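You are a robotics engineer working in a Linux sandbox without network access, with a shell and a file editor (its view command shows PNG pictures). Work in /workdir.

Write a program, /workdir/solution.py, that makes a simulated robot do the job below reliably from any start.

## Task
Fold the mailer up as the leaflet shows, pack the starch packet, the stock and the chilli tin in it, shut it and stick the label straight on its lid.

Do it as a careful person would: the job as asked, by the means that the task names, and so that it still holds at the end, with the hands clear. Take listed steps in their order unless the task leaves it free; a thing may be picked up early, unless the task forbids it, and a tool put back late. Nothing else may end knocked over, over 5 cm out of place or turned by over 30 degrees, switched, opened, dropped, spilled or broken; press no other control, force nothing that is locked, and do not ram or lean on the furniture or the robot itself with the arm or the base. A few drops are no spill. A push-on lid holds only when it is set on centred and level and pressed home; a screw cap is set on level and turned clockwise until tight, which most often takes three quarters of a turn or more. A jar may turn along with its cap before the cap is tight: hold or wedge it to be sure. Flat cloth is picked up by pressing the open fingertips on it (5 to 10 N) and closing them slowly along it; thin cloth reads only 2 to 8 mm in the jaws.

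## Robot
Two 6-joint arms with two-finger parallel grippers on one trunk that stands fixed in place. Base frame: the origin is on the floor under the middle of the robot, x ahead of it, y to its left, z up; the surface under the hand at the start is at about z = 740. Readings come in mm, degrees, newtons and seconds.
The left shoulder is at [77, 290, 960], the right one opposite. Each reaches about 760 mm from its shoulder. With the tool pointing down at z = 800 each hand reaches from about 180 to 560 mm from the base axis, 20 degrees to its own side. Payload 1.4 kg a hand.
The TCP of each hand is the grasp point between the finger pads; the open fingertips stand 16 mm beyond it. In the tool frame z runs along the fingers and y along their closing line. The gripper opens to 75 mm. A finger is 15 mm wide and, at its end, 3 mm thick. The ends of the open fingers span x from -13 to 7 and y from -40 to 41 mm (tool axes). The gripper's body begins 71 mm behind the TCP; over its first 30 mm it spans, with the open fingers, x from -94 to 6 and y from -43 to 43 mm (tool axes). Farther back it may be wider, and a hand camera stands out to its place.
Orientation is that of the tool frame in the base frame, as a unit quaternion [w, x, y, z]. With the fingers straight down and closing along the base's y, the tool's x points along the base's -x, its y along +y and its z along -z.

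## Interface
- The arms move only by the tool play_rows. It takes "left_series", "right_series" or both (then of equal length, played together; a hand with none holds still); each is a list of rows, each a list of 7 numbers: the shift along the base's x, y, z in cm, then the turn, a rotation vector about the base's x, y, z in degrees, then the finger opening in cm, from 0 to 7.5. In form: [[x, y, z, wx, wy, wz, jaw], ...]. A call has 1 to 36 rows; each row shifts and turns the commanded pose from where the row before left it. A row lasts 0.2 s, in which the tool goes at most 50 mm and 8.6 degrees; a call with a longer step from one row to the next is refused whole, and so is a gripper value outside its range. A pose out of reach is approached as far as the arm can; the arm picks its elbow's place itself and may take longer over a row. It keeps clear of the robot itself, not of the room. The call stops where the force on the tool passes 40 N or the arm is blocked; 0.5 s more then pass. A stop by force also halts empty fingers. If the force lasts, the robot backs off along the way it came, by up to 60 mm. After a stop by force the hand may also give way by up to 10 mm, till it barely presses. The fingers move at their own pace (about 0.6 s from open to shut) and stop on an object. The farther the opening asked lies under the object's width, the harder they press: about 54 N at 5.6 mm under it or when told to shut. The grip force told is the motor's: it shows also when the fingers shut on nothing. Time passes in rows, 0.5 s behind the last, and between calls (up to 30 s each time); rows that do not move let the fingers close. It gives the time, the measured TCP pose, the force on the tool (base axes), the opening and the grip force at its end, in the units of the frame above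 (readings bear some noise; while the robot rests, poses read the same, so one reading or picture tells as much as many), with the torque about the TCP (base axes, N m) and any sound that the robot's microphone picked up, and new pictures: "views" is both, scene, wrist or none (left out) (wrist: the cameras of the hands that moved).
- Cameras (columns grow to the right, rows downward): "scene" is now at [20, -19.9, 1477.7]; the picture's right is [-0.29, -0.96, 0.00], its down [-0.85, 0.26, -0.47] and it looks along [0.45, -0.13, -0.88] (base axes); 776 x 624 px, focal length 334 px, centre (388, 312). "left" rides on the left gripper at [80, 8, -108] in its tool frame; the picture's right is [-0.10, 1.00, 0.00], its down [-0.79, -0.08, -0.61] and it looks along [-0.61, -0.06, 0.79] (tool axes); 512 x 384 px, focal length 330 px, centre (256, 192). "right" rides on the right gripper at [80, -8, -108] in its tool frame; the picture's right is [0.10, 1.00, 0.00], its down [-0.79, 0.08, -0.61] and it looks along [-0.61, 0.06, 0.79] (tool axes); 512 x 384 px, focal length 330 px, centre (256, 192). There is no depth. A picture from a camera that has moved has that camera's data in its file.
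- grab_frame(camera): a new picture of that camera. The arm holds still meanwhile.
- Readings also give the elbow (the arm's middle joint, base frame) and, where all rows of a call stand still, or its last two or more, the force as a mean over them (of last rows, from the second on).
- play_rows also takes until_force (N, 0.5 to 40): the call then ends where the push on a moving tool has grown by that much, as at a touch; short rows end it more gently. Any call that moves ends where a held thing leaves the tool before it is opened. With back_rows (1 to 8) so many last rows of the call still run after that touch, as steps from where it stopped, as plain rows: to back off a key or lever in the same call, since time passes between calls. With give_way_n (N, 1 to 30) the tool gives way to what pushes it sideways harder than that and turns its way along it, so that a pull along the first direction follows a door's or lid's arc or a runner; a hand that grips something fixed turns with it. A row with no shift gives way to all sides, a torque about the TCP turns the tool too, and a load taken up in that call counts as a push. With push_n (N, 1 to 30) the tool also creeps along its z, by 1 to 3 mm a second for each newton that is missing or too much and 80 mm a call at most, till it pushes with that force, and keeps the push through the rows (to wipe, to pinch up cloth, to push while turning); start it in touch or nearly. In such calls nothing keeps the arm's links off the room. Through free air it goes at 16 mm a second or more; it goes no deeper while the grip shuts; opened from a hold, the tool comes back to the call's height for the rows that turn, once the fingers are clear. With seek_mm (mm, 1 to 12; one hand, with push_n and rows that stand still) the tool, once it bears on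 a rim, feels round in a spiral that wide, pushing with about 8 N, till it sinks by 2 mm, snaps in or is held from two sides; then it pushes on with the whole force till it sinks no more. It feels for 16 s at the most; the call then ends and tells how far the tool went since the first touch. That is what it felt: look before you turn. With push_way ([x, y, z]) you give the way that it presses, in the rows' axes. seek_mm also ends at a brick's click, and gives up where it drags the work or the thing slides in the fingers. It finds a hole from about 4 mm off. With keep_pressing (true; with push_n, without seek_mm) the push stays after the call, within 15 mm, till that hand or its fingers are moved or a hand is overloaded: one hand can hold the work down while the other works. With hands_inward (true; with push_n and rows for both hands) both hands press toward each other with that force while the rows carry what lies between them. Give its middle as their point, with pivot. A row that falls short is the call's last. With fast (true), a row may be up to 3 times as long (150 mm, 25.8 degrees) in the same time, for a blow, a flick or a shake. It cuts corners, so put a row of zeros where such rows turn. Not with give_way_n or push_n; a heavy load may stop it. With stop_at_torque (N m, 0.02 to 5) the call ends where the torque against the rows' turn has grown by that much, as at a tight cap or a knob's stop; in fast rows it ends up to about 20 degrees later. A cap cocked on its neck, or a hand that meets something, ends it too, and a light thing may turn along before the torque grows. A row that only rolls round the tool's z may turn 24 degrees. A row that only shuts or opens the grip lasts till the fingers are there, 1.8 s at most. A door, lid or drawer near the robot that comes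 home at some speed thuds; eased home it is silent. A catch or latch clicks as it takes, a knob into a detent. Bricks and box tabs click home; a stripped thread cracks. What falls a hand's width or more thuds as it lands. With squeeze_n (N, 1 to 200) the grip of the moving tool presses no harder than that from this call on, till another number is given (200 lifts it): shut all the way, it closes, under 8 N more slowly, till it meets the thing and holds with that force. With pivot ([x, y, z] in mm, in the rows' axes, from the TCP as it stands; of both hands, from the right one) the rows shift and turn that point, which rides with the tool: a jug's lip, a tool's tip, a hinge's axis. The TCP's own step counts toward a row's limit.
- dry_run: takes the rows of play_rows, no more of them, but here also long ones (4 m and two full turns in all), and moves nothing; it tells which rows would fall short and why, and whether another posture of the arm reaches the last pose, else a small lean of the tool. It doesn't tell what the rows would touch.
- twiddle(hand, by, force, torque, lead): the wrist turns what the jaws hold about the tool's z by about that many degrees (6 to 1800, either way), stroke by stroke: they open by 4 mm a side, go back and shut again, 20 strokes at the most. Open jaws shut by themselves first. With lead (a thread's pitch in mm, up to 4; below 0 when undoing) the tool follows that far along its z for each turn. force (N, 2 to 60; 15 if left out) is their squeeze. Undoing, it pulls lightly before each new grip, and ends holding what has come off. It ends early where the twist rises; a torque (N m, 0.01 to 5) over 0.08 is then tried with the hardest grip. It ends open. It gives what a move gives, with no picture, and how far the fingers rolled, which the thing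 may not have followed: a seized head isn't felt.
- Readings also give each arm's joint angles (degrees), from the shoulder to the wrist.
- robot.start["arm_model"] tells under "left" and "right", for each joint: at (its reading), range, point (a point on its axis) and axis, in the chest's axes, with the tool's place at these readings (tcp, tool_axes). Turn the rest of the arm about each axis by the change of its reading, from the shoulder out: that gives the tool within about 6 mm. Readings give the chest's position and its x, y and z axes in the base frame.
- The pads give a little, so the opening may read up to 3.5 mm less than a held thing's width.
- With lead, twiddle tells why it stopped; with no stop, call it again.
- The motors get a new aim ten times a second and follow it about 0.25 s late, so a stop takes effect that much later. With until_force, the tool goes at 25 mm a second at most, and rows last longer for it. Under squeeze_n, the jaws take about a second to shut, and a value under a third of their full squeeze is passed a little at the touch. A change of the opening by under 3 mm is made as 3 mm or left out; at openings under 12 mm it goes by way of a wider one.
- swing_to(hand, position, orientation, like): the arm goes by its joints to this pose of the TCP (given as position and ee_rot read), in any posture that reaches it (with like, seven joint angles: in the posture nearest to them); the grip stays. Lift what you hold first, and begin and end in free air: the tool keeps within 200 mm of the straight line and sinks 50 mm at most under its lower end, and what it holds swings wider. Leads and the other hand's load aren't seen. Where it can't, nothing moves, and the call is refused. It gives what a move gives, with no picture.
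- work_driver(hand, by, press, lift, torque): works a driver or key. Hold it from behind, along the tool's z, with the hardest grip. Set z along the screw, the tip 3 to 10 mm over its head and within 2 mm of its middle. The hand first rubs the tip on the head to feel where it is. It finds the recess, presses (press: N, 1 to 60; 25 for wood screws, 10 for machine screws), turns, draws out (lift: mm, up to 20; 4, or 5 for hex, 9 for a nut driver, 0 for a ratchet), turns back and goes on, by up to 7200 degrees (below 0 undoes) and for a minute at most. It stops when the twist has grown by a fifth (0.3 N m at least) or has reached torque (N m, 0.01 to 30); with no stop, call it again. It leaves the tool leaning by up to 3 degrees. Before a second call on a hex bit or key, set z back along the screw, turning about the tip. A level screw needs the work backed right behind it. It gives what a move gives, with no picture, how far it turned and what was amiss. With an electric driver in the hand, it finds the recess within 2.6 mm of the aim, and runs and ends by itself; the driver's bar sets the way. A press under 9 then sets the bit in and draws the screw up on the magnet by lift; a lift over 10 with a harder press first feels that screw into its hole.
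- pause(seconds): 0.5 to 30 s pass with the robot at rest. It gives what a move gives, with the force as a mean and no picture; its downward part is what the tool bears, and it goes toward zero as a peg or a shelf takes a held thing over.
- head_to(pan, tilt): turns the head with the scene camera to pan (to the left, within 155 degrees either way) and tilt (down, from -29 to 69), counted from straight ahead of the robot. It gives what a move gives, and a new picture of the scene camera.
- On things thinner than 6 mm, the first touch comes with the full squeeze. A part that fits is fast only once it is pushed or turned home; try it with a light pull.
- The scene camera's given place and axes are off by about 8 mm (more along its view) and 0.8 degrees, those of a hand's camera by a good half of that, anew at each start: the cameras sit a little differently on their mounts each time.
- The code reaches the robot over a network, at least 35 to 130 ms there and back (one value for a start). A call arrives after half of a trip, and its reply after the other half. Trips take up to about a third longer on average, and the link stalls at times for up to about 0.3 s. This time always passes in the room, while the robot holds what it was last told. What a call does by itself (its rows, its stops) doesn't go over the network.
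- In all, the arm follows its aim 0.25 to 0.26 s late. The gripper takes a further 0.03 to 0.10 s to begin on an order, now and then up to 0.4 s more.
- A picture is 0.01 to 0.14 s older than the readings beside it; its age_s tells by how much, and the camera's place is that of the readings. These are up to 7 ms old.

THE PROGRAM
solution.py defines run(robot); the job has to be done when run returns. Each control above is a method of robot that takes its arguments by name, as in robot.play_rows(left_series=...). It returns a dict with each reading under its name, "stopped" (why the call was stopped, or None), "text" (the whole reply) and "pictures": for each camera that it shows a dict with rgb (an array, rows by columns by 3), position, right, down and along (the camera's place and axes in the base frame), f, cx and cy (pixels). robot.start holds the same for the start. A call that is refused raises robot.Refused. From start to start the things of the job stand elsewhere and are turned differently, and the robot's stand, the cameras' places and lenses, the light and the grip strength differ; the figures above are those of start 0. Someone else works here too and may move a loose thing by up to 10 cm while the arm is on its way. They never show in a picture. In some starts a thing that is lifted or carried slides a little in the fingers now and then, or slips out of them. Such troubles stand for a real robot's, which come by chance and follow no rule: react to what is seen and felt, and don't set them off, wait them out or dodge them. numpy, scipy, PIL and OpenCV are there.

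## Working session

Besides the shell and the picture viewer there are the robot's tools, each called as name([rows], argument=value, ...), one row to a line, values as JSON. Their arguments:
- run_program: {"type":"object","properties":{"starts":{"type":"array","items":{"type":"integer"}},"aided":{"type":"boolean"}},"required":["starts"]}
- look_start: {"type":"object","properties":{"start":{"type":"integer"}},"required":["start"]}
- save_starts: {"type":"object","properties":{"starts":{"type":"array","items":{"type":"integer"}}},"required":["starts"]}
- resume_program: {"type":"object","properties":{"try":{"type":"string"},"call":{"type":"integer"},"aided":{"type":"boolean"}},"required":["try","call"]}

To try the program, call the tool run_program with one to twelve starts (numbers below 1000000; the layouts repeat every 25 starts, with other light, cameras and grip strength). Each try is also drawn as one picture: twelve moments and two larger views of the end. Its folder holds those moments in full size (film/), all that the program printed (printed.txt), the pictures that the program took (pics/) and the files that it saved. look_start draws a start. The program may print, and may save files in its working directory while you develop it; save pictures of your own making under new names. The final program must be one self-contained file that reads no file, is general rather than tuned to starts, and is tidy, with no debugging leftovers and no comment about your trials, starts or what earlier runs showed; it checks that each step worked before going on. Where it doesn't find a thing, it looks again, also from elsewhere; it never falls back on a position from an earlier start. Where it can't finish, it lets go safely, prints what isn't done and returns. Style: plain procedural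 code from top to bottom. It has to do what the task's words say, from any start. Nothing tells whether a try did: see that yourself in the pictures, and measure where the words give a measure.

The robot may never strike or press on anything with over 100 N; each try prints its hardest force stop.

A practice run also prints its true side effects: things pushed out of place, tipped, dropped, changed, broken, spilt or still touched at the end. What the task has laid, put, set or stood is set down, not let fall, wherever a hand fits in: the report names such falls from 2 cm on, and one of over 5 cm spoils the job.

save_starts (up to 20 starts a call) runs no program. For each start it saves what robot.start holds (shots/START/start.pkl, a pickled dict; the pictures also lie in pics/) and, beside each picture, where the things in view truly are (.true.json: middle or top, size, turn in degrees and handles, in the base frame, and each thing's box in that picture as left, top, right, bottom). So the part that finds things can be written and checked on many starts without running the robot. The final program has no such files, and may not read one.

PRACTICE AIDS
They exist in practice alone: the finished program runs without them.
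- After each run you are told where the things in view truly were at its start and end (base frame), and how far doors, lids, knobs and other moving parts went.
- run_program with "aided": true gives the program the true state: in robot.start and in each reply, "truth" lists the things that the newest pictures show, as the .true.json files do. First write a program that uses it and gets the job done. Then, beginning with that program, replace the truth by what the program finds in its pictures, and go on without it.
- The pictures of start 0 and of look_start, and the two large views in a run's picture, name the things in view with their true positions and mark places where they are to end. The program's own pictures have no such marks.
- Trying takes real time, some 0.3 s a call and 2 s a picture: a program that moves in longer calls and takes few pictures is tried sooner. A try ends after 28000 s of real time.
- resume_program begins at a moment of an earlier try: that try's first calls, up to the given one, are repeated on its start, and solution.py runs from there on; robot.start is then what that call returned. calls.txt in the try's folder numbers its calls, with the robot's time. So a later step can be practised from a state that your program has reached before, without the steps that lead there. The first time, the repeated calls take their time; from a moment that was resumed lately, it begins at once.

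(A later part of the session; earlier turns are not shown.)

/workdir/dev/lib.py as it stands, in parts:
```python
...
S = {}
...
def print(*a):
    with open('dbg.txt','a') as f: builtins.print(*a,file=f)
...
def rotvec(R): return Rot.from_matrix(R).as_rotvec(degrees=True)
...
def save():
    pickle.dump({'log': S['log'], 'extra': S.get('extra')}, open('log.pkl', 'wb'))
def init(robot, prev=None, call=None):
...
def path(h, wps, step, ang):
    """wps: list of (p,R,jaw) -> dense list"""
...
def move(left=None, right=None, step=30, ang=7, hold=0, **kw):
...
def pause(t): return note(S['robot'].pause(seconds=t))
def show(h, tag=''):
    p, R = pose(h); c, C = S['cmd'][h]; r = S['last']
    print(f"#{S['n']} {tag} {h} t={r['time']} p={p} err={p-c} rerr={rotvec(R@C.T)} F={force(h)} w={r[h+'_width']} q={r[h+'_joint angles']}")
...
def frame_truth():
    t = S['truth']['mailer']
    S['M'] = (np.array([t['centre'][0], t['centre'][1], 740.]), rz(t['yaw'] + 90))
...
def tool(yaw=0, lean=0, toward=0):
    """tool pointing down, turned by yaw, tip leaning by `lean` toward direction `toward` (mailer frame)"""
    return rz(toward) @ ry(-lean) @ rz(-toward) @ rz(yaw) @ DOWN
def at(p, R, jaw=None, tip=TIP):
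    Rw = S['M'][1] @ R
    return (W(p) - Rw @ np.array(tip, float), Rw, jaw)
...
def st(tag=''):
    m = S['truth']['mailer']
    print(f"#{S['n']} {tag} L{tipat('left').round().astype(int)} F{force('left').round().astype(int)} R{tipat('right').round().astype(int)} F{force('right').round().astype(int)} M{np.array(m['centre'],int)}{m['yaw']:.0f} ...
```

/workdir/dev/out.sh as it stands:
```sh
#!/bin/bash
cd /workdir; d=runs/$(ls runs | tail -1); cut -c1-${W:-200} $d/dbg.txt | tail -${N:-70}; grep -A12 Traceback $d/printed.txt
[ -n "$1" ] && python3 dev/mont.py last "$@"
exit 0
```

View /workdir/pics/m.png

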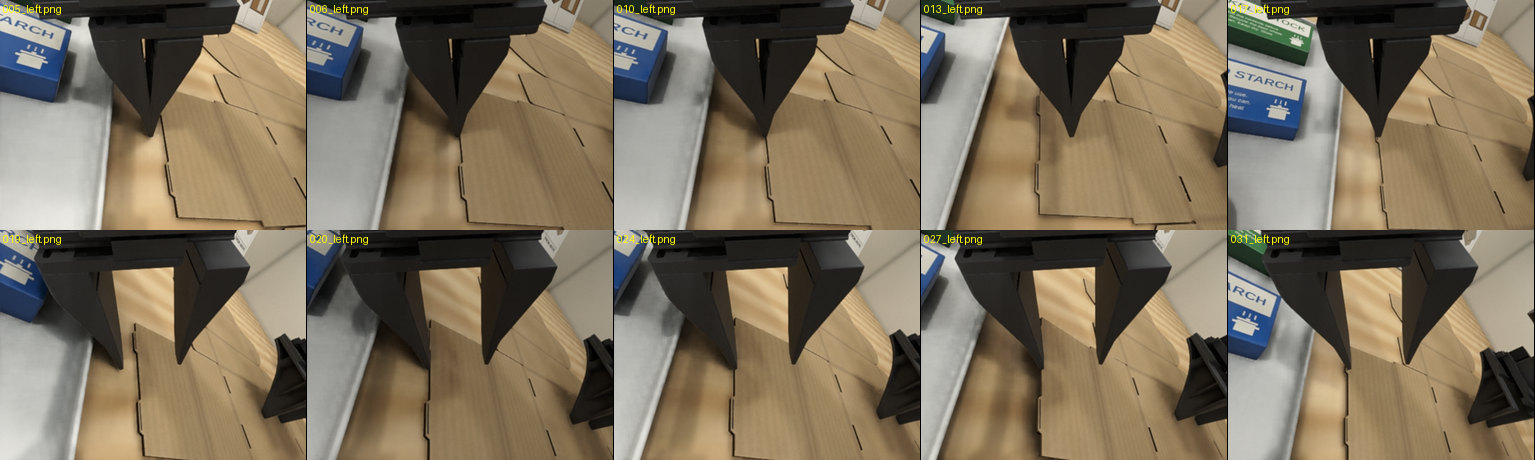

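```bash
cd /workdir
cat > solution.py <<'E'
import sys; sys.path.insert(0,'/workdir/dev')
from lib import *
def run(robot):
    init(robot,'008_start2',25)
    try: main(robot)
    finally: save()
def main(robot):
    frame_truth()
    tip=[2,20,16]
    def A(a,r,lean,jaw=40): return at([0,113+r*np.cos(np.radians(a)),r*np.sin(np.radians(a))],tool(0,lean,-90),jaw,tip)
    move(right=[at([0,-60,10],tool()),at([0,-70,10],tool()),at([0,-70,-35],tool())],step=3)
    move(left=[A(25,135,70)],step=5,views='both'); st()
    move(left=[A(28,120,75)],step=5,views='both'); st()
    move(left=[A(40,110,75)],step=5,views='both'); st()
    move(left=[A(55,100,70)],step=5,views='both'); st()
    move(left=[A(70,90,70)],step=5,views='both'); st()
    move(left=[A(85,80,70)],step=5,views='both'); st()
    move(left=[A(60,150,70)],step=5,views='both'); st()
    pause(5); st()
E
```

```text
(no output)
```

resume_program(try="008_start2", call=25, aided=true)

```text
start 2: the program ran to its end; ended at 69 s after 10 calls; force stops 0; side effects: kit box is still touched; picture: runs/009_start2/film.png
truly, at the start (base frame, mm): mailer middle [405.0, -50.0, 741.0], turned -97.0 degrees; starch packet middle [488.0, 336.0, 754.0], turned -97.0 degrees; mailer inside top [409.0, -51.0, 743.0], turned -97.0 degrees; stock middle [575.0, 320.0, 754.0], turned -97.0 degrees; chilli tin middle [398.0, 352.0, 754.0], turned -100.0 degrees; label middle [483.0, -454.0, 815.0], turned -75.0 degrees; mailer front wall middle [308.0, -38.0, 741.0], turned to 0.0 degrees (shut 90.0, open 0.0); mailer right front ear middle [292.0, -174.0, 741.0], turned to -0.0 degrees (shut 90.0, open 0.0); mailer left inner wall middle [434.0, 177.0, 741.0], turned to 0.0 degrees (shut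 90.0, open 0.0); mailer left front ear middle [327.0, 99.0, 741.0], turned to -0.0 degrees (shut 90.0, open 0.0); mailer left wall top middle [429.0, 138.0, 741.0], turned to 0.0 degrees (shut 90.0, open 0.0); mailer left outer wall middle [424.0, 99.0, 741.0], turned to 0.0 degrees (shut 90.0, open 0.0); mailer right outer wall middle [386.0, -199.0, 741.0], turned to 0.0 degrees (shut 90.0, open 0.0); white goods tray middle [485.0, 337.0, 747.0], turned -100.0 degrees; mailer right wall top middle [381.0, -239.0, 741.0], turned to 0.0 degrees (shut 90.0, open 0.0); mailer back wall middle [502.0, -63.0, 741.0], turned to -0.0 degrees (shut 90.0, open 0.0)
truly, at the end (base frame, mm): mailer middle [401.0, -64.0, 741.0], turned -97.0 degrees; starch packet middle [488.0, 336.0, 754.0], turned -97.0 degrees; mailer inside top [405.0, -64.0, 743.0], turned -97.0 degrees; stock middle [575.0, 320.0, 754.0], turned -97.0 degrees; chilli tin middle [398.0, 352.0, 754.0], turned -100.0 degrees; label middle [483.0, -454.0, 815.0], turned -75.0 degrees; mailer right outer wall middle [384.0, -213.0, 741.0], turned to 0.0 degrees (shut 90.0, open 0.0); mailer back wall middle [499.0, -75.0, 741.0], turned to 0.0 degrees (shut 90.0, open 0.0); mailer front wall middle [304.0, -53.0, 742.0], turned to 0.0 degrees (shut 90.0, open 0.0); mailer right back ear middle [482.0, -212.0, 742.0], turned to 0.0 degrees (shut 90.0, open 0.0); mailer right front ear middle [290.0, -190.0, 742.0], turned to 0.0 degrees (shut 90.0, open 0.0); mailer right wall top middle [380.0, -252.0, 742.0], turned to -0.0 degrees (shut 90.0, open 0.0); mailer left wall top middle [423.0, 125.0, 742.0], turned to 0.3 degrees (shut 90.0, open 0.0); mailer left inner wall middle [427.0, 164.0, 742.0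], turned to 0.3 degrees (shut 90.0, open 0.0); mailer left outer wall middle [418.0, 85.0, 741.0], turned to -0.0 degrees (shut 90.0, open 0.0); mailer right inner wall middle [376.0, -291.0, 742.0], turned to -0.0 degrees (shut 90.0, open 0.0)
truly, parts that move: mailer front wall turns from 90 (shut) to 0 (open) degrees: 0 at the start, 0 to 0 on the way, 0 at the end; mailer right front ear turns from 90 (shut) to 0 (open) degrees: -0 at the start, -0 to -0 on the way, 0 at the end; mailer left inner wall turns from 90 (shut) to 0 (open) degrees: 0 at the start, 0 to 4.8 on the way, 0.3 at the end; mailer left front ear turns from 90 (shut) to 0 (open) degrees: -0 at the start, -0 to -0 on the way, 0 at the end; mailer left wall top turns from 90 (shut) to 0 (open) degrees: 0 at the start, 0 to 5.1 on the way, 0.3 at the end; mailer left outer wall turns from 90 (shut) to 0 (open) degrees: 0 at the start, 0 to 5.2 on the way, -0 at the end; mailer right outer wall turns from 90 (shut) to 0 (open) degrees: 0 at the start, 0 to 0 on the way, 0 at the end; mailer right wall top turns from 90 (shut) to 0 (open) degrees: 0 at the start, 0 to 0 on the way, -0 at the end
```

```bash
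cd /workdir; dev/out.sh left -c 4 -s 0.7
```

```text
#28  L[  1 228  77] F[-5 -2  1] R[ -2 -69   2] F[-4 -1 16] M[401 -64 741]-97,0 
#29  L[  2 216  79] F[0 0 0] R[ -2 -69   2] F[-4 -1 16] M[401 -64 741]-97,0 
#30  L[  0 193  84] F[ 4  3 -2] R[ -2 -69   2] F[-4 -1 16] M[401 -64 741]-97,0 
#31  L[  3 165  97] F[ 3  2 -1] R[ -2 -69   2] F[-4 -1 18] M[401 -64 741]-97,0 
#32  L[  3 138  99] F[ 4  2 -2] R[ -2 -69   2] F[-5  0 17] M[401 -64 741]-97,0 
#33  L[  2 114  94] F[2 1 0] R[ -2 -69   2] F[-4 -1 16] M[401 -64 741]-97,0 
#34  L[  3 180 153] F[-4 -2  0] R[ -2 -69   2] F[-3  0 18] M[401 -64 741]-97,0 
#35  L[  3 180 154] F[-2  0  1] R[ -2 -69   2] F[-4 -1 18] M[401 -64 741]-97,0 
/workdir/runs/009_start2 7
```

View /workdir/pics/m.png

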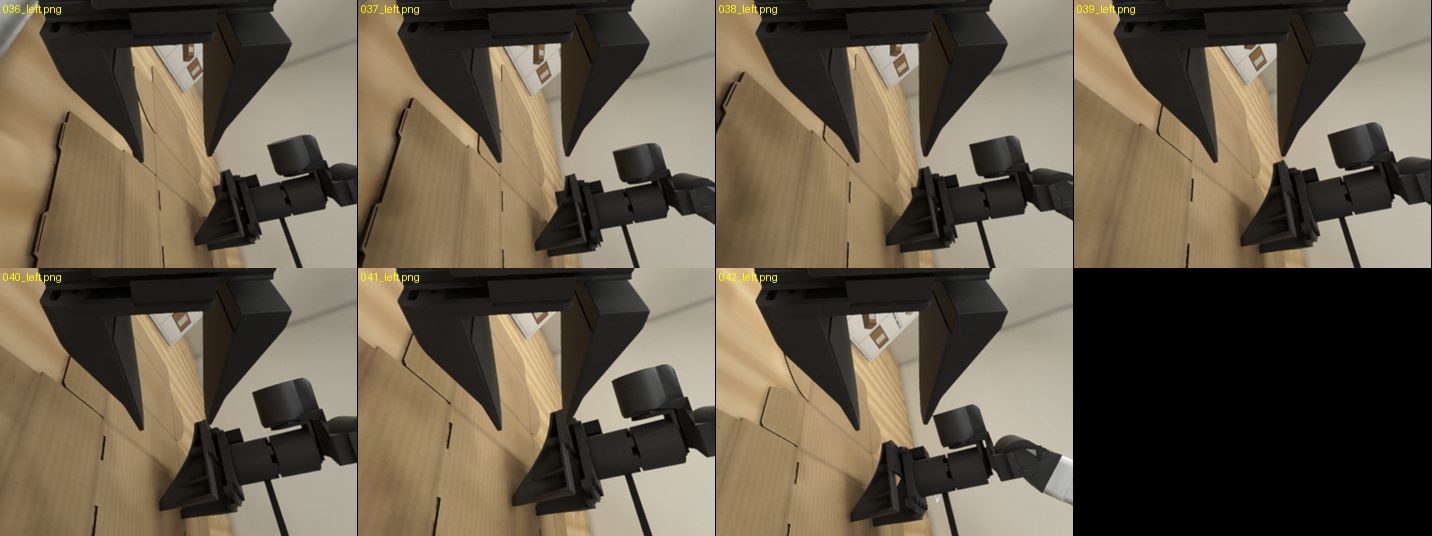

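```bash
cd /workdir; sed -i '/move(right=\[at(\[0,-60,10\]/d' solution.py; sed -i "s/    move(left=\[A(25,135,70)\],step=5,views='both'); st()/    move(left=[A(25,132,45)],step=4); st()\n    move(left=[A(30,130,75)],step=4,ang=3,views='both'); st()/; s/A(28,120,75)/A(33,118,80)/" solution.py; cat solution.py | tail -12
```

```text
    frame_truth()
    tip=[2,20,16]
    def A(a,r,lean,jaw=40): return at([0,113+r*np.cos(np.radians(a)),r*np.sin(np.radians(a))],tool(0,lean,-90),jaw,tip)
    move(left=[A(25,132,45)],step=4); st()
    move(left=[A(30,130,75)],step=4,ang=3,views='both'); st()
    move(left=[A(33,118,80)],step=5,views='both'); st()
    move(left=[A(40,110,75)],step=5,views='both'); st()
    move(left=[A(55,100,70)],step=5,views='both'); st()
    move(left=[A(70,90,70)],step=5,views='both'); st()
    move(left=[A(85,80,70)],step=5,views='both'); st()
    move(left=[A(60,150,70)],step=5,views='both'); st()
    pause(5); st()
```

resume_program(try="008_start2", call=25, aided=true)

```text
start 2: the program ran to its end; ended at 62 s after 9 calls; force stops 0; side effects: kit box is still touched; picture: runs/010_start2/film.png
truly, at the start (base frame, mm): mailer middle [405.0, -50.0, 741.0], turned -97.0 degrees; starch packet middle [488.0, 336.0, 754.0], turned -97.0 degrees; mailer inside top [409.0, -51.0, 743.0], turned -97.0 degrees; stock middle [575.0, 320.0, 754.0], turned -97.0 degrees; chilli tin middle [398.0, 352.0, 754.0], turned -100.0 degrees; label middle [483.0, -454.0, 815.0], turned -75.0 degrees; mailer front wall middle [308.0, -38.0, 741.0], turned to 0.0 degrees (shut 90.0, open 0.0); mailer right front ear middle [292.0, -174.0, 741.0], turned to -0.0 degrees (shut 90.0, open 0.0); mailer left inner wall middle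 [434.0, 177.0, 741.0], turned to 0.0 degrees (shut 90.0, open 0.0); mailer left front ear middle [327.0, 99.0, 741.0], turned to -0.0 degrees (shut 90.0, open 0.0); mailer left wall top middle [429.0, 138.0, 741.0], turned to 0.0 degrees (shut 90.0, open 0.0); mailer left outer wall middle [424.0, 99.0, 741.0], turned to 0.0 degrees (shut 90.0, open 0.0); mailer right outer wall middle [386.0, -199.0, 741.0], turned to 0.0 degrees (shut 90.0, open 0.0); white goods tray middle [485.0, 337.0, 747.0], turned -100.0 degrees; mailer right wall top middle [381.0, -239.0, 741.0], turned to 0.0 degrees (shut 90.0, open 0.0); mailer back wall middle [502.0, -63.0, 741.0], turned to -0.0 degrees (shut 90.0, open 0.0)
truly, at the end (base frame, mm): mailer middle [405.0, -50.0, 741.0], turned -97.0 degrees; starch packet middle [488.0, 336.0, 754.0], turned -97.0 degrees; mailer inside top [409.0, -51.0, 743.0], turned -97.0 degrees; stock middle [575.0, 320.0, 754.0], turned -97.0 degrees; chilli tin middle [398.0, 352.0, 754.0], turned -100.0 degrees; label middle [483.0, -454.0, 815.0], turned -75.0 degrees; mailer back wall middle [503.0, -63.0, 741.0], turned to 0.0 degrees (shut 90.0, open 0.0); mailer front wall middle [308.0, -38.0, 741.0], turned to 0.0 degrees (shut 90.0, open 0.0); mailer left inner wall middle [433.0, 169.0, 767.0], turned to 4.7 degrees (shut 90.0, open 0.0); mailer right outer wall middle [386.0, -199.0, 741.0], turned to 0.0 degrees (shut 90.0, open 0.0); mailer right back ear middle [483.0, -199.0, 741.0], turned to 0.0 degrees (shut 90.0, open 0.0); mailer left wall top middle [429.0, 137.0, 743.0], turned to 31.9 degrees (shut 90.0, open 0.0); mailer right front ear middle [292.0, -174.0, 742.0], turned to 0.0 degrees (shut 90.0, open 0.0);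 mailer left outer wall middle [424.0, 98.0, 742.0], turned to 0.0 degrees (shut 90.0, open 0.0); mailer right wall top middle [381.0, -239.0, 742.0], turned to -0.0 degrees (shut 90.0, open 0.0); mailer left back ear middle [519.0, 74.0, 742.0], turned to 0.0 degrees (shut 90.0, open 0.0)
truly, parts that move: mailer front wall turns from 90 (shut) to 0 (open) degrees: 0 at the start, 0 to 0 on the way, 0 at the end; mailer right front ear turns from 90 (shut) to 0 (open) degrees: -0 at the start, -0 to -0 on the way, 0 at the end; mailer left inner wall turns from 90 (shut) to 0 (open) degrees: 0 at the start, 0 to 18.8 on the way, 4.7 at the end; mailer left front ear turns from 90 (shut) to 0 (open) degrees: -0 at the start, -0 to -0 on the way, 0 at the end; mailer left wall top turns from 90 (shut) to 0 (open) degrees: 0 at the start, 0 to 58.3 on the way, 31.9 at the end; mailer left outer wall turns from 90 (shut) to 0 (open) degrees: 0 at the start, 0 to 5.2 on the way, 0 at the end; mailer right outer wall turns from 90 (shut) to 0 (open) degrees: 0 at the start, 0 to 0 on the way, 0 at the end; mailer right wall top turns from 90 (shut) to 0 (open) degrees: 0 at the start, 0 to 0 on the way, -0 at the end
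```

```bash
cd /workdir; dev/out.sh left -c 4 -s 0.7
```

```text
#26  L[  4 235  61] F[3 5 0] R[  2 -19   2] F[-4 -2 15] M[405 -50 741]-97,0 LIW=11 LOW=5 LWT=11
#27  L[  4 226  88] F[-5  0  2] R[  2 -19   2] F[-1 -2 16] M[405 -50 741]-97,0 LIW=18 LOW=1 LWT=35
#28  L[  5 220  91] F[-1  4  3] R[  2 -19   2] F[-2 -1 15] M[405 -50 741]-97,0 LIW=18 LWT=41
#29  L[  5 197 101] F[3 4 2] R[  2 -19   2] F[-2 -2 15] M[405 -50 741]-97,0 LIW=19 LWT=58
#30  L[  1 167  96] F[ 4  2 -2] R[  2 -19   2] F[-1 -1 15] M[405 -50 741]-97,0 LIW=5 LWT=32
#31  L[  3 141  99] F[ 4  2 -2] R[  2 -19   2] F[-3 -1 16] M[405 -50 741]-97,0 LIW=5 LWT=32
#32  L[  2 117  94] F[ 2  1 -2] R[  2 -19   2] F[-2 -1 15] M[405 -50 741]-97,0 LIW=5 LWT=32
#33  L[  2 183 150] F[-2 -2  0] R[  2 -19   2] F[-2 -2 15] M[405 -50 741]-97,0 LIW=5 LWT=32
#34  L[  2 183 150] F[-2 -2  0] R[  2 -19   2] F[-2 -2 16] M[405 -50 741]-97,0 LIW=5 LWT=32
/workdir/runs/010_start2 7
```

View /workdir/pics/m.png

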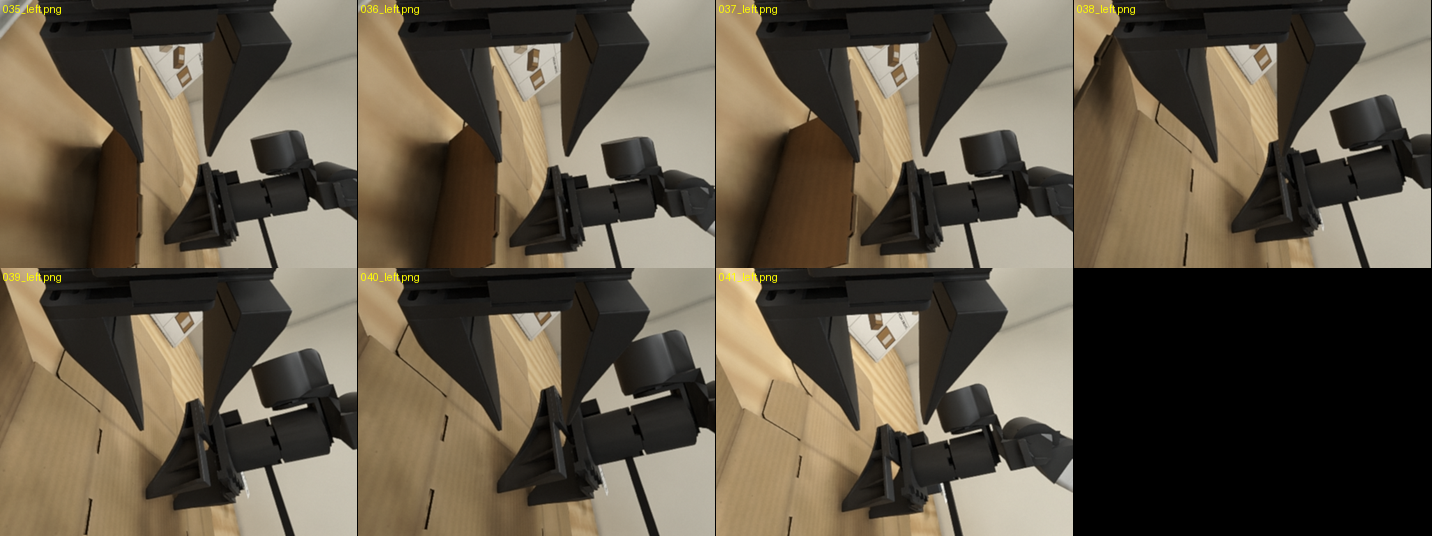

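```bash
cd /workdir; cat > solution.py <<'E'
import sys; sys.path.insert(0,'/workdir/dev')
from lib import *
def run(robot):
    init(robot)
    try: main(robot)
    finally: save()
def main(robot):
    frame_truth()
    RR=tool(0,25,180)
    tip=[2,-20,16]
    def A(a,r,lean,jaw=40): return at([-61.5-r*np.cos(np.radians(a)),40,1.5+r*np.sin(np.radians(a))],tool(-90,lean,0),jaw,tip)
    def B(u,z,lean=45): return at([u,40,z],tool(-90,lean,0),40,tip)
    RR=tool(60,30,110)
    move(left=[at([-40,200,180],tool(),40),B(-146,150),B(-146,12)], right=[at([0,-200,160],tool(),75),at([20,-40,100],RR),at([20,-40,32],RR)],views='both'); st()
    show('left'); show('right')
    move(right=[at([20,-40,-15],RR)],left=[B(-146,-6)],step=3,views='both'); st()
    move(left=[B(-146,-3),B(-117,-3)],step=3,views='both'); st()
    for a in (10,20,30,45,60,75,90):
        move(left=[A(a,55,45)],step=3,views='wrist' if a in(30,60,90) else None); st(f'a={a}')
    for top in (90,105,120,135,150):
        move(left=[A(a,55,45) for a in range(60,top+1,15)],step=6); st(f'top {top}')
        move(left=[A(a,55,45) for a in range(top,29,-15)],step=8,views='both'); st()
    pause(10); st()
E
```

```text
(no output)
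```

run_program(starts=[2], aided=true)

```text
start 2: the program ran to its end; ended at 66 s after 21 calls; force stops 0; side effects: none; picture: runs/011_start2/film.png
truly, at the start (base frame, mm): mailer middle [405.0, -50.0, 741.0], turned -97.0 degrees; starch packet middle [488.0, 336.0, 754.0], turned -97.0 degrees; mailer inside top [409.0, -51.0, 743.0], turned -97.0 degrees; stock middle [575.0, 320.0, 754.0], turned -97.0 degrees; chilli tin middle [398.0, 352.0, 754.0], turned -100.0 degrees; label middle [483.0, -454.0, 815.0], turned -75.0 degrees; mailer front wall middle [308.0, -38.0, 741.0], turned to 0.0 degrees (shut 90.0, open 0.0); mailer right front ear middle [292.0, -174.0, 741.0], turned to -0.0 degrees (shut 90.0, open 0.0); mailer left inner wall middle [434.0, 177.0, 741.0], turned to 0.0 degrees (shut 90.0, open 0.0); mailer left front ear middle [327.0, 99.0, 741.0], turned to -0.0 degrees (shut 90.0, open 0.0); mailer left wall top middle [429.0, 138.0, 741.0], turned to 0.0 degrees (shut 90.0, open 0.0); mailer left outer wall middle [424.0, 99.0, 741.0], turned to 0.0 degrees (shut 90.0, open 0.0); mailer right outer wall middle [386.0, -199.0, 741.0], turned to 0.0 degrees (shut 90.0, open 0.0); white goods tray middle [485.0, 337.0, 747.0], turned -100.0 degrees; mailer right wall top middle [381.0, -239.0, 741.0], turned to 0.0 degrees (shut 90.0, open 0.0); mailer back wall middle [502.0, -63.0, 741.0], turned to -0.0 degrees (shut 90.0, open 0.0)
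truly, at the end (base frame, mm): mailer middle [405.0, -50.0, 741.0], turned -97.0 degrees; starch packet middle [488.0, 336.0, 754.0], turned -97.0 degrees; mailer inside top [409.0, -51.0, 743.0], turned -97.0 degrees; stock middle [575.0, 320.0, 754.0], turned -97.0 degrees; mailer front wall middle [308.0, -38.0, 741.0], turned to 0.0 degrees (shut 90.0, open 0.0); mailer back wall middle [502.0, -63.0, 741.0], turned to -0.0 degrees (shut 90.0, open 0.0); mailer left front ear middle [327.0, 99.0, 741.0], turned to -0.0 degrees (shut 90.0, open 0.0); mailer right outer wall middle [386.0, -199.0, 741.0], turned to 0.0 degrees (shut 90.0, open 0.0); mailer right back ear middle [483.0, -199.0, 741.0], turned to 0.0 degrees (shut 90.0, open 0.0); mailer right wall top middle [381.0, -239.0, 741.0], turned to 0.0 degrees (shut 90.0, open 0.0); mailer left outer wall middle [424.0, 99.0, 741.0], turned to 0.0 degrees (shut 90.0, open 0.0); mailer right front ear middle [292.0, -174.0, 741.0], turned to -0.0 degrees (shut 90.0, open 0.0); mailer lid middle [598.0, -75.0, 741.0], turned to -0.0 degrees (shut 90.0, open 0.0); mailer left wall top middle [429.0, 138.0, 741.0], turned to 0.0 degrees (shut 90.0, open 0.0); mailer right inner wall middle [376.0, -277.0, 741.0], turned to 0.0 degrees (shut 90.0, open 0.0); mailer right lid wing middle [582.0, -203.0, 741.0], turned to 0.0 degrees (shut 90.0, open 0.0)
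truly, parts that move: mailer front wall turns from 90 (shut) to 0 (open) degrees: 0 at the start, 0 to 0 on the way, 0 at the end; mailer right front ear turns from 90 (shut) to 0 (open) degrees: -0 at the start, -0 to -0 on the way, -0 at the end; mailer left inner wall turns from 90 (shut) to 0 (open) degrees: 0 at the start, 0 to 0 on the way, 0 at the end; mailer left front ear turns from 90 (shut) to 0 (open) degrees: -0 at the start, -0 to -0 on the way, -0 at the end; mailer left wall top turns from 90 (shut) to 0 (open) degrees: 0 at the start, 0 to 0 on the way, 0 at the end; mailer left outer wall turns from 90 (shut) to 0 (open) degrees: 0 at the start, 0 to 0 on the way, 0 at the end; mailer right outer wall turns from 90 (shut) to 0 (open) degrees: 0 at the start, 0 to 0 on the way, 0 at the end; mailer right wall top turns from 90 (shut) to 0 (open) degrees: 0 at the start, 0 to 0 on the way, 0 at the end
```

```bash
cd /workdir; dev/out.sh left -c 4 -s 0.7
```

```text
   >> left hand out of reach, approached as far as the arm can row 25 (row 25: the arm would meet the robot's body; short by 21.0 mm and 0.0 degrees)
#1  L[-131   36   50] F[-1  1  1] R[ 21 -41  34] F[0 1 1] M[405 -50 741]-97,0 
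#1  left t=5.6 p=[268.1   1.4 801.1] err=[0. 0. 0.] rerr=[0. 0. 0.] F=[-0.9  0.6  1. ] w=40.0 q=[75.1, 30.7, 0.0, 124.9, 3.4, 130.5, -29.2]
#1  right t=5.6 p=[423.8 -99.2 788.8] err=[ 0.8 -0.7  2.3] rerr=[-0.1 -0.8 -0.4] F=[-0.3  0.6  1.3] w=74.9 q=[20.3, 45.4, 0.0, 87.8, 41.6, 60.6, -31.1]
   >> left hand out of reach, approached as far as the arm can row 3 (row 3: the arm would meet the robot's body; short by 3.0 mm and 0.0 degrees)
#2  L[-131   36   50] F[ 0 -1  2] R[ 22 -41  27] F[-3 -2  1] M[405 -50 741]-97,0 
   >> left hand out of reach, approached as far as the arm can row 1 (row 1: the arm would meet the robot's body; short by 3.0 mm and 0.0 degrees)
#3  L[-131   36   50] F[0 0 1] R[ 22 -41  28] F[-1 -2  1] M[405 -50 741]-97,0 
#4 a=10 L[-103   42   24] F[-2  2  2] R[ 22 -41  27] F[-2  0  1] M[405 -50 741]-97,0 
#5 a=20 L[-102   45   25] F[-1  0 -2] R[ 22 -41  27] F[-1  0  0] M[405 -50 741]-97,0 
#6 a=30 L[-96  45  35] F[ 0  0 -2] R[ 22 -41  27] F[-2 -1  1] M[405 -50 741]-97,0 
#7 a=45 L[-89  46  46] F[ 0  0 -2] R[ 22 -41  27] F[-1  0  1] M[405 -50 741]-97,0 
#8 a=60 L[-79  45  55] F[ 0  0 -2] R[ 22 -41  27] F[-1 -1  2] M[405 -50 741]-97,0 
#9 a=75 L[-64  44  62] F[ 0  0 -1] R[ 22 -41  27] F[-1  0  1] M[405 -50 741]-97,0 
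#10 a=90 L[-51  44  67] F[-1  1  0] R[ 22 -41  27] F[0 0 1] M[405 -50 741]-97,0 
#11 top 90 L[-50  43  69] F[-2  2  1] R[ 22 -41  27] F[-1 -1  2] M[405 -50 741]-97,0 
#12  L[-95  41  43] F[1 2 2] R[ 22 -41  27] F[-1  0  0] M[405 -50 741]-97,0 
#13 top 105 L[-36  45  69] F[-2  2  2] R[ 21 -41  27] F[ 0 -1  0] M[405 -50 741]-97,0 
#14  L[-95  41  45] F[1 0 2] R[ 21 -41  27] F[-1  0  1] M[405 -50 741]-97,0 
#15 top 120 L[-23  44  63] F[-1  2  1] R[ 21 -41  26] F[-1  0  1] M[405 -50 741]-97,0 
#16  L[-94  41  44] F[1 0 1] R[ 21 -41  26] F[-1  0  1] M[405 -50 741]-97,0 
#17 top 135 L[-12  44  54] F[-1  1  1] R[ 21 -41  26] F[0 0 1] M[405 -50 741]-97,0 
#18  L[-96  40  44] F[0 0 1] R[ 21 -41  26] F[-1 -1  1] M[405 -50 741]-97,0 
#19 top 150 L[-5 44 43] F[-1  2  2] R[ 21 -41  26] F[-1  0  1] M[405 -50 741]-97,0 
#20  L[-94  40  42] F[1 0 2] R[ 21 -41  26] F[-1  0  1] M[405 -50 741]-97,0 
#21  L[-95  40  42] F[0 0 1] R[ 21 -41  26] F[-1  0  0] M[405 -50 741]-97,0 
/workdir/runs/011_start2 11
```

View /workdir/pics/m.png

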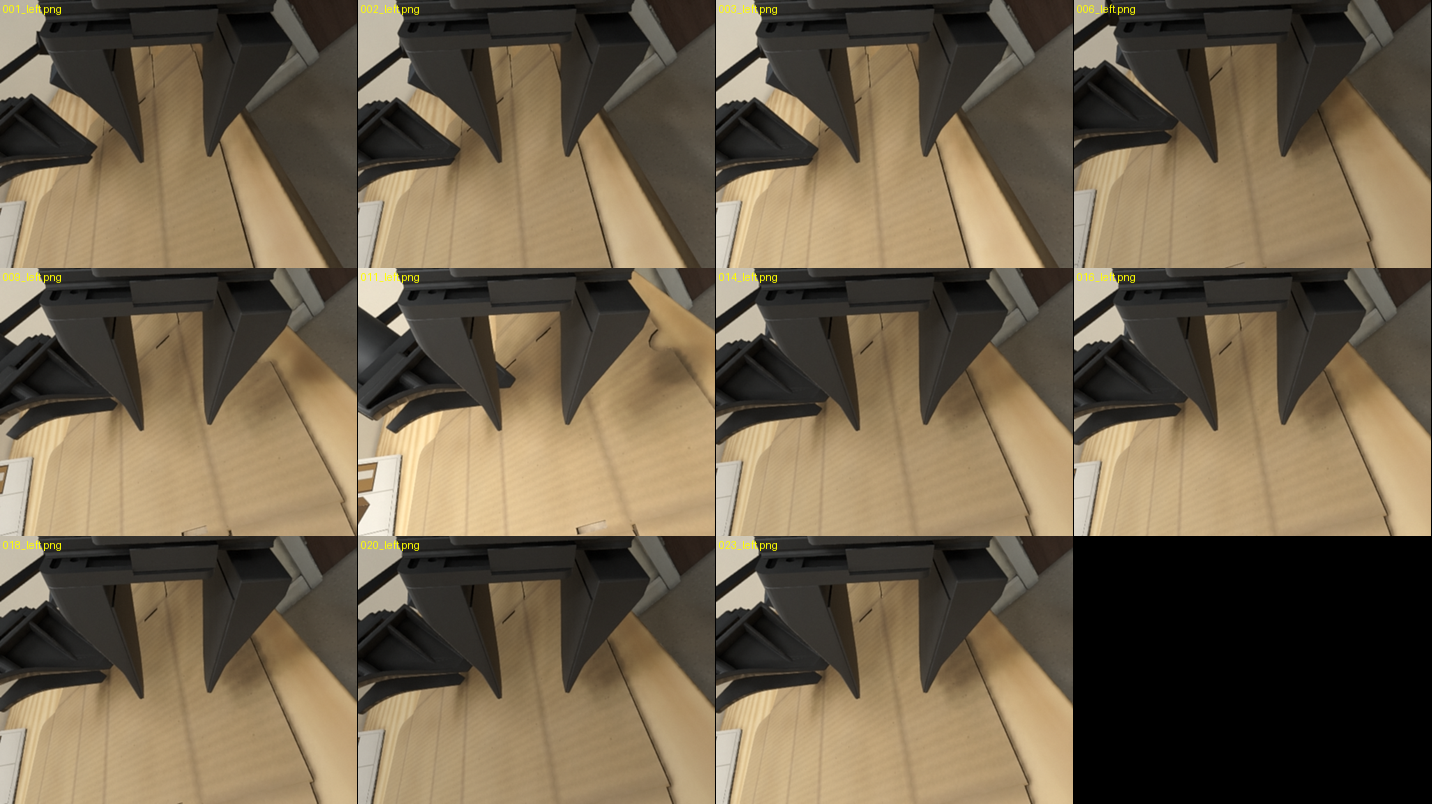

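```bash
cd /workdir; cat > solution.py <<'E'
import sys,re; sys.path.insert(0,'/workdir/dev')
from lib import *
def run(robot):
    init(robot)
    try: main(robot)
    finally: save()
def dry(h,wps):
    p0,R0=S['cmd'][h]; rows=[]
    for p,R,j in wps:
        rows.append([float(x) for x in [*((p-p0)/10),*rotvec(R@R0.T),j/10]]); p0,R0=p,R
    r=S['robot'].dry_run(**{h+'_series':rows}); S['n']+=1
    return r['text']
def main(robot):
    frame_truth()
    tip=[2,20,16]
    def A(a,r,lean=45,jaw=40): return at([-95,110+r*np.cos(np.radians(a)),1.5+r*np.sin(np.radians(a))],tool(0,lean,-90),jaw,tip)
    def B(v,z,lean=45): return at([-95,v,z],tool(0,lean,-90),40,tip)
    RR=tool(0,0,0)
    move(left=[at([-40,200,180],tool(),40),B(178,100),B(178,12)], right=[at([0,-200,160],tool(),75),at([-70,-40,100],RR),at([-70,-40,12],RR)],views='both'); st()
    move(right=[at([-70,-40,-35],RR)],left=[B(178,-6)],step=3,views='both'); st()
    move(left=[B(178,-3),B(148,-3)],step=3,views='both'); st()
    for a in (15,30,45,60,75,90):
        move(left=[A(a,40)],step=3,views='wrist' if a in(30,60,90) else None); st(f'a={a}')
    for top in (90,105,120,135,150,165):
        move(left=[A(a,40) for a in range(60,top+1,15)],step=6); st(f'top {top}')
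        move(left=[A(a,40) for a in range(top,29,-15)],step=8,views='wrist'); st()
    pause(10); st()
    move(left=[at([-40,250,180],tool(),40)], right=[at([-70,-40,150],RR),at([0,-300,200],tool(),75)])
    S['M']=(np.array([0,0,740.]),np.eye(3))
    for yaw,lean,tow in ((0,0,0),(-90,0,0),(-90,15,0),(-90,30,0),(-90,45,0),(-60,30,-20),(-60,40,-30),(0,20,0),(0,45,-90),(-45,45,-45),(60,0,0)):
      for jaw in (40,):
        R=tool(yaw,lean,tow); tip=[2,-20 if yaw<-40 else 20,16]
        t=dry('left',[at([400,40,150],R,jaw,tip),at([400,40,0],R,jaw,tip),at([150,40,0],R,jaw,tip)])
        print(yaw,lean,tow,jaw,t[:200])
E
```

```text
(no output)
```

run_program(starts=[2], aided=true)

```text
start 2: the program ran to its end; ended at 74 s after 34 calls; force stops 0; side effects: none; picture: runs/012_start2/film.png
truly, at the start (base frame, mm): mailer middle [405.0, -50.0, 741.0], turned -97.0 degrees; starch packet middle [488.0, 336.0, 754.0], turned -97.0 degrees; mailer inside top [409.0, -51.0, 743.0], turned -97.0 degrees; stock middle [575.0, 320.0, 754.0], turned -97.0 degrees; chilli tin middle [398.0, 352.0, 754.0], turned -100.0 degrees; label middle [483.0, -454.0, 815.0], turned -75.0 degrees; mailer front wall middle [308.0, -38.0, 741.0], turned to 0.0 degrees (shut 90.0, open 0.0); mailer right front ear middle [292.0, -174.0, 741.0], turned to -0.0 degrees (shut 90.0, open 0.0); mailer left inner wall middle [434.0, 177.0, 741.0], turned to 0.0 degrees (shut 90.0, open 0.0); mailer left front ear middle [327.0, 99.0, 741.0], turned to -0.0 degrees (shut 90.0, open 0.0); mailer left wall top middle [429.0, 138.0, 741.0], turned to 0.0 degrees (shut 90.0, open 0.0); mailer left outer wall middle [424.0, 99.0, 741.0], turned to 0.0 degrees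 (shut 90.0, open 0.0); mailer right outer wall middle [386.0, -199.0, 741.0], turned to 0.0 degrees (shut 90.0, open 0.0); white goods tray middle [485.0, 337.0, 747.0], turned -100.0 degrees; mailer right wall top middle [381.0, -239.0, 741.0], turned to 0.0 degrees (shut 90.0, open 0.0); mailer back wall middle [502.0, -63.0, 741.0], turned to -0.0 degrees (shut 90.0, open 0.0)
truly, at the end (base frame, mm): mailer middle [405.0, -50.0, 742.0], turned -97.0 degrees; starch packet middle [488.0, 336.0, 754.0], turned -97.0 degrees; mailer inside top [409.0, -51.0, 743.0], turned -97.0 degrees; stock middle [575.0, 320.0, 754.0], turned -97.0 degrees; chilli tin middle [398.0, 352.0, 754.0], turned -100.0 degrees; label middle [483.0, -454.0, 815.0], turned -75.0 degrees; mailer left inner wall middle [434.0, 177.0, 742.0], turned to -0.0 degrees (shut 90.0, open 0.0); mailer left wall top middle [429.0, 138.0, 742.0], turned to -0.0 degrees (shut 90.0, open 0.0); mailer left outer wall middle [424.0, 99.0, 742.0], turned to 0.0 degrees (shut 90.0, open 0.0); mailer right inner wall middle [376.0, -277.0, 742.0], turned to -0.0 degrees (shut 90.0, open 0.0); mailer left front ear middle [327.0, 99.0, 742.0], turned to 0.0 degrees (shut 90.0, open 0.0); mailer right wall top middle [381.0, -239.0, 742.0], turned to -0.0 degrees (shut 90.0, open 0.0); white goods tray middle [485.0, 337.0, 747.0], turned -100.0 degrees; label feeder middle [517.0, -445.0, 777.0], turned -75.0 degrees; mailer left back ear middle [518.0, 74.0, 742.0], turned to -0.0 degrees (shut 90.0, open 0.0); mailer right outer wall middle [386.0, -199.0, 742.0], turned to 0.0 degrees (shut 90.0, open 0.0)
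truly, parts that move: mailer front wall turns from 90 (shut) to 0 (open) degrees: 0 at the start, 0 to 0 on the way, 0 at the end; mailer right front ear turns from 90 (shut) to 0 (open) degrees: -0 at the start, -0 to -0 on the way, 0 at the end; mailer left inner wall turns from 90 (shut) to 0 (open) degrees: 0 at the start, 0 to 0 on the way, -0 at the end; mailer left front ear turns from 90 (shut) to 0 (open) degrees: -0 at the start, -0 to 0.1 on the way, 0 at the end; mailer left wall top turns from 90 (shut) to 0 (open) degrees: 0 at the start, 0 to 0 on the way, -0 at the end; mailer left outer wall turns from 90 (shut) to 0 (open) degrees: 0 at the start, 0 to 0 on the way, 0 at the end; mailer right outer wall turns from 90 (shut) to 0 (open) degrees: 0 at the start, 0 to 0 on the way, 0 at the end; mailer right wall top turns from 90 (shut) to 0 (open) degrees: 0 at the start, 0 to 0 on the way, -0 at the end
```

```bash
cd /workdir; W=240 dev/out.sh left -c 4 -s 0.7
```

```text
#1  L[-91 163  29] F[0 1 1] R[-68 -39  16] F[0 0 2] M[405 -50 741]-97,0 
#2  L[-94 163  18] F[-2  1  5] R[-68 -38   2] F[-3 -2 21] M[405 -50 742]-97,0 
#3  L[-87 147  19] F[ 2 12  9] R[-68 -39   2] F[-3 -3 20] M[405 -50 742]-97,0 
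#4 a=15 L[-88 147  19] F[ 4  5 -1] R[-68 -38   2] F[-3 -2 20] M[405 -50 742]-97,0 
#5 a=30 L[-96 134  30] F[ 2  0 -2] R[-68 -38   2] F[-2 -3 21] M[405 -50 742]-97,0 
#6 a=45 L[-96 127  38] F[ 1  1 -1] R[-68 -38   2] F[-3 -2 21] M[405 -50 742]-97,0 
#7 a=60 L[-97 118  45] F[ 1  0 -1] R[-68 -38   2] F[-2 -2 21] M[405 -50 742]-97,0 
#8 a=75 L[-98 107  51] F[ 1  1 -2] R[-68 -38   2] F[-4 -3 21] M[405 -50 742]-97,0 
#9 a=90 L[-100   97   52] F[ 0  1 -1] R[-68 -38   2] F[-3 -2 22] M[405 -50 742]-97,0 
#10 top 90 L[-99  97  52] F[ 0  0 -1] R[-68 -38   2] F[-3 -2 21] M[405 -50 742]-97,0 
#11  L[-93 129  39] F[0 0 1] R[-68 -38   2] F[-3 -3 21] M[405 -50 742]-97,0 
#12 top 105 L[-99  86  54] F[0 2 0] R[-68 -38   2] F[-2 -2 20] M[405 -50 742]-97,0 
#13  L[-93 130  39] F[0 0 1] R[-68 -38   2] F[-2 -2 21] M[405 -50 742]-97,0 
#14 top 120 L[-97  77  54] F[0 1 0] R[-68 -38   2] F[-2 -2 22] M[405 -50 742]-97,0 
#15  L[-92 131  39] F[-2  0  2] R[-68 -38   2] F[-2 -2 20] M[405 -50 742]-97,0 
#16 top 135 L[-96  69  47] F[-1  1  1] R[-68 -38   2] F[-2 -1 21] M[405 -50 742]-97,0 
#17  L[-92 129  39] F[-1 -1  1] R[-68 -38   2] F[-3 -2 22] M[405 -50 742]-97,0 
#18 top 150 L[-96  61  40] F[-1  1  1] R[-68 -38   2] F[-1 -2 20] M[405 -50 742]-97,0 
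#19  L[-93 130  39] F[-1 -1  2] R[-68 -38   2] F[-2 -2 21] M[405 -50 742]-97,0 
#20 top 165 L[-95  58  30] F[-2  1  1] R[-68 -38   2] F[-1 -2 21] M[405 -50 742]-97,0 
#21  L[-93 131  39] F[0 0 2] R[-68 -38   2] F[-2 -2 21] M[405 -50 742]-97,0 
#22  L[-93 131  39] F[0 0 0] R[-68 -38   2] F[-2 -2 22] M[405 -50 742]-97,0 
0 0 0 40 left hand would fall short: row 3 (row 3: the arm would meet the robot's body; short by 20.0 mm and 0.0 degrees; no clear posture reaches the last pose from here; it does with the tool turned by [0.0,
-90 0 0 40 left hand would fall short: row 3 (row 3: the arm would meet the robot's body; short by 40.0 mm and 0.0 degrees; no clear posture reaches the last pose from here)
-90 15 0 40 left hand would fall short: row 3 (row 3: the arm would meet the robot's body; short by 58.0 mm and 0.0 degrees; no clear posture reaches the last pose from here)
-90 30 0 40 left hand would fall short: row 3 (row 3: the arm would meet the robot's body; short by 87.0 mm and 0.0 degrees; no clear posture reaches the last pose from here)
-90 45 0 40 left hand would fall short: row 3 (row 3: the arm would meet the robot's body; short by 133.0 mm and 0.0 degrees; no clear posture reaches the last pose from here)
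-60 30 -20 40 left hand would fall short: row 3 (row 3: the arm would meet the robot's body; short by 105.0 mm and 0.0 degrees; no clear posture reaches the last pose from here)
-60 40 -30 40 left hand would fall short: row 3 (row 3: the arm would meet the robot's body; short by 112.0 mm and 0.0 degrees; no clear posture reaches the last pose from here)
0 20 0 40 left hand would fall short: row 3 (row 3: the arm would meet the robot's body; short by 154.0 mm and 0.0 degrees; no clear posture reaches the last pose from here)
0 45 -90 40 left hand would fall short: row 3 (row 3: the arm would meet the robot's body; short by 114.0 mm and 0.0 degrees; no clear posture reaches the last pose from here)
-45 45 -45 40 left hand would fall short: row 3 (row 3: the arm would meet the robot's body; short by 111.0 mm and 0.0 degrees; no clear posture reaches the last pose from here)
60 0 0 40 left hand would fall short: row 3 (row 3: the arm would meet the robot's body; short by 35.0 mm and 0.0 degrees; no clear posture reaches the last pose from here)
/workdir/runs/012_start2 12
```

View /workdir/pics/m.png

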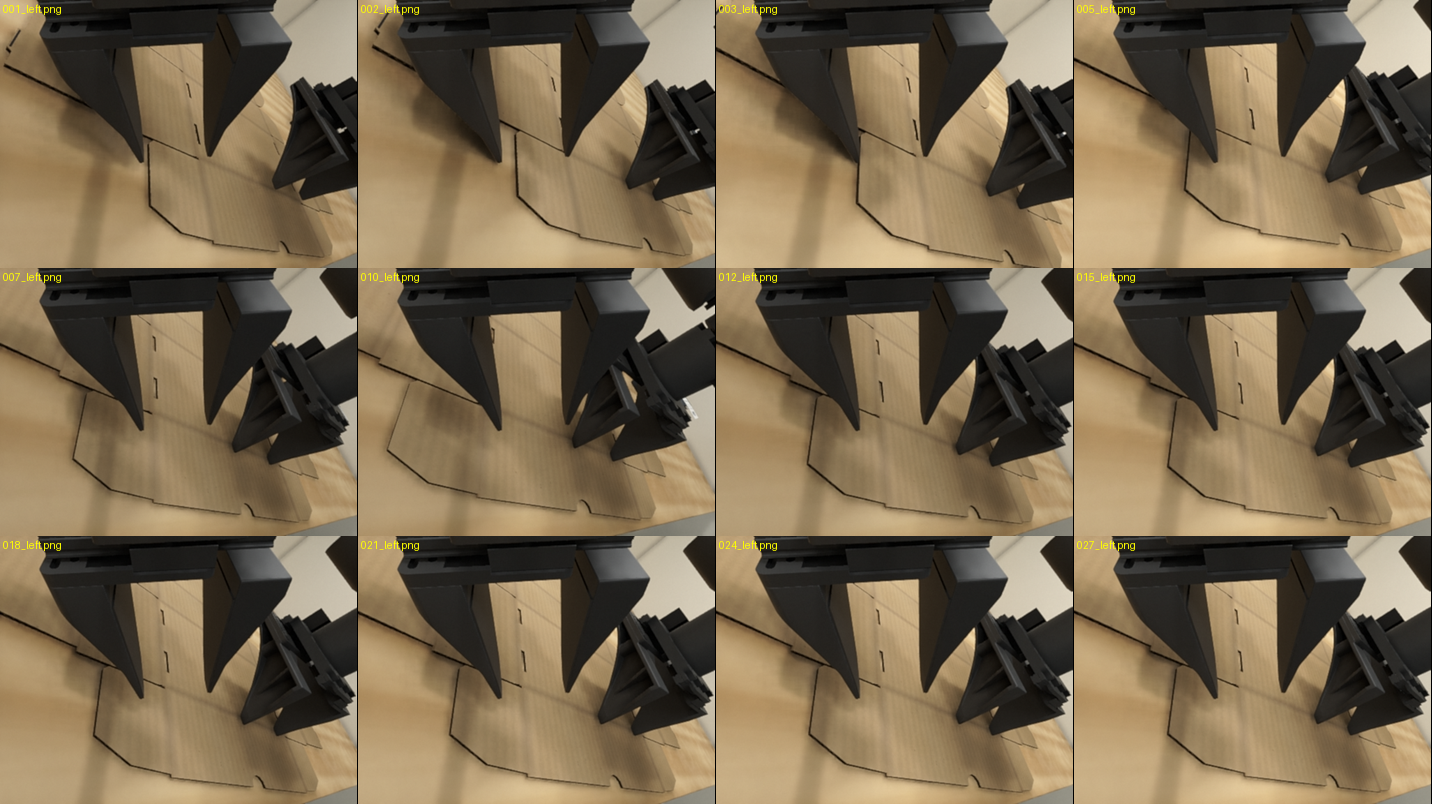

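```bash
cd /workdir
cat > solution.py <<'E'
import sys,re; sys.path.insert(0,'/workdir/dev')
from lib import *
def run(robot):
    init(robot)
    try: main(robot)
    finally: save()
def main(robot):
    frame_truth()
    J=50; tip=[2,J/2,16]
    def A(a,r,lean=15): return at([-95,110+r*np.cos(np.radians(a)),1.5+r*np.sin(np.radians(a))],tool(0,lean,-90),J,tip)
    def B(v,z,lean=15): return at([-95,v,z],tool(0,lean,-90),J,tip)
    RR=tool(0,0,0)
    move(left=[at([-40,200,180],tool(),J),B(178,100),B(178,12)], right=[at([0,-200,160],tool(),75),at([-70,-70,100],RR),at([-70,-70,12],RR)],views='both'); st()
    move(right=[at([-70,-70,-35],RR)],left=[B(178,-6)],step=3); st()
    move(left=[B(178,-3),B(148,-3)],step=3,views='both'); st()
    for a in (15,30,45,60,75,90):
        move(left=[A(a,40)],step=3,views='wrist' if a in(30,60,90) else None); st(f'a={a}')
    if S['truth']['mailer left front ear']['now']<10: return
    for top in (90,105,120,135,150,165):
        move(left=[A(a,40,15+max(0,a-90)/2) for a in range(60,top+1,15)],step=6); st(f'top {top}')
        move(left=[A(a,40,15+max(0,a-90)/2) for a in range(top,29,-15)],step=8,views='wrist' if top in (120,165) else None); st()
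    pause(10); st()
E
```

```text
(no output)
```

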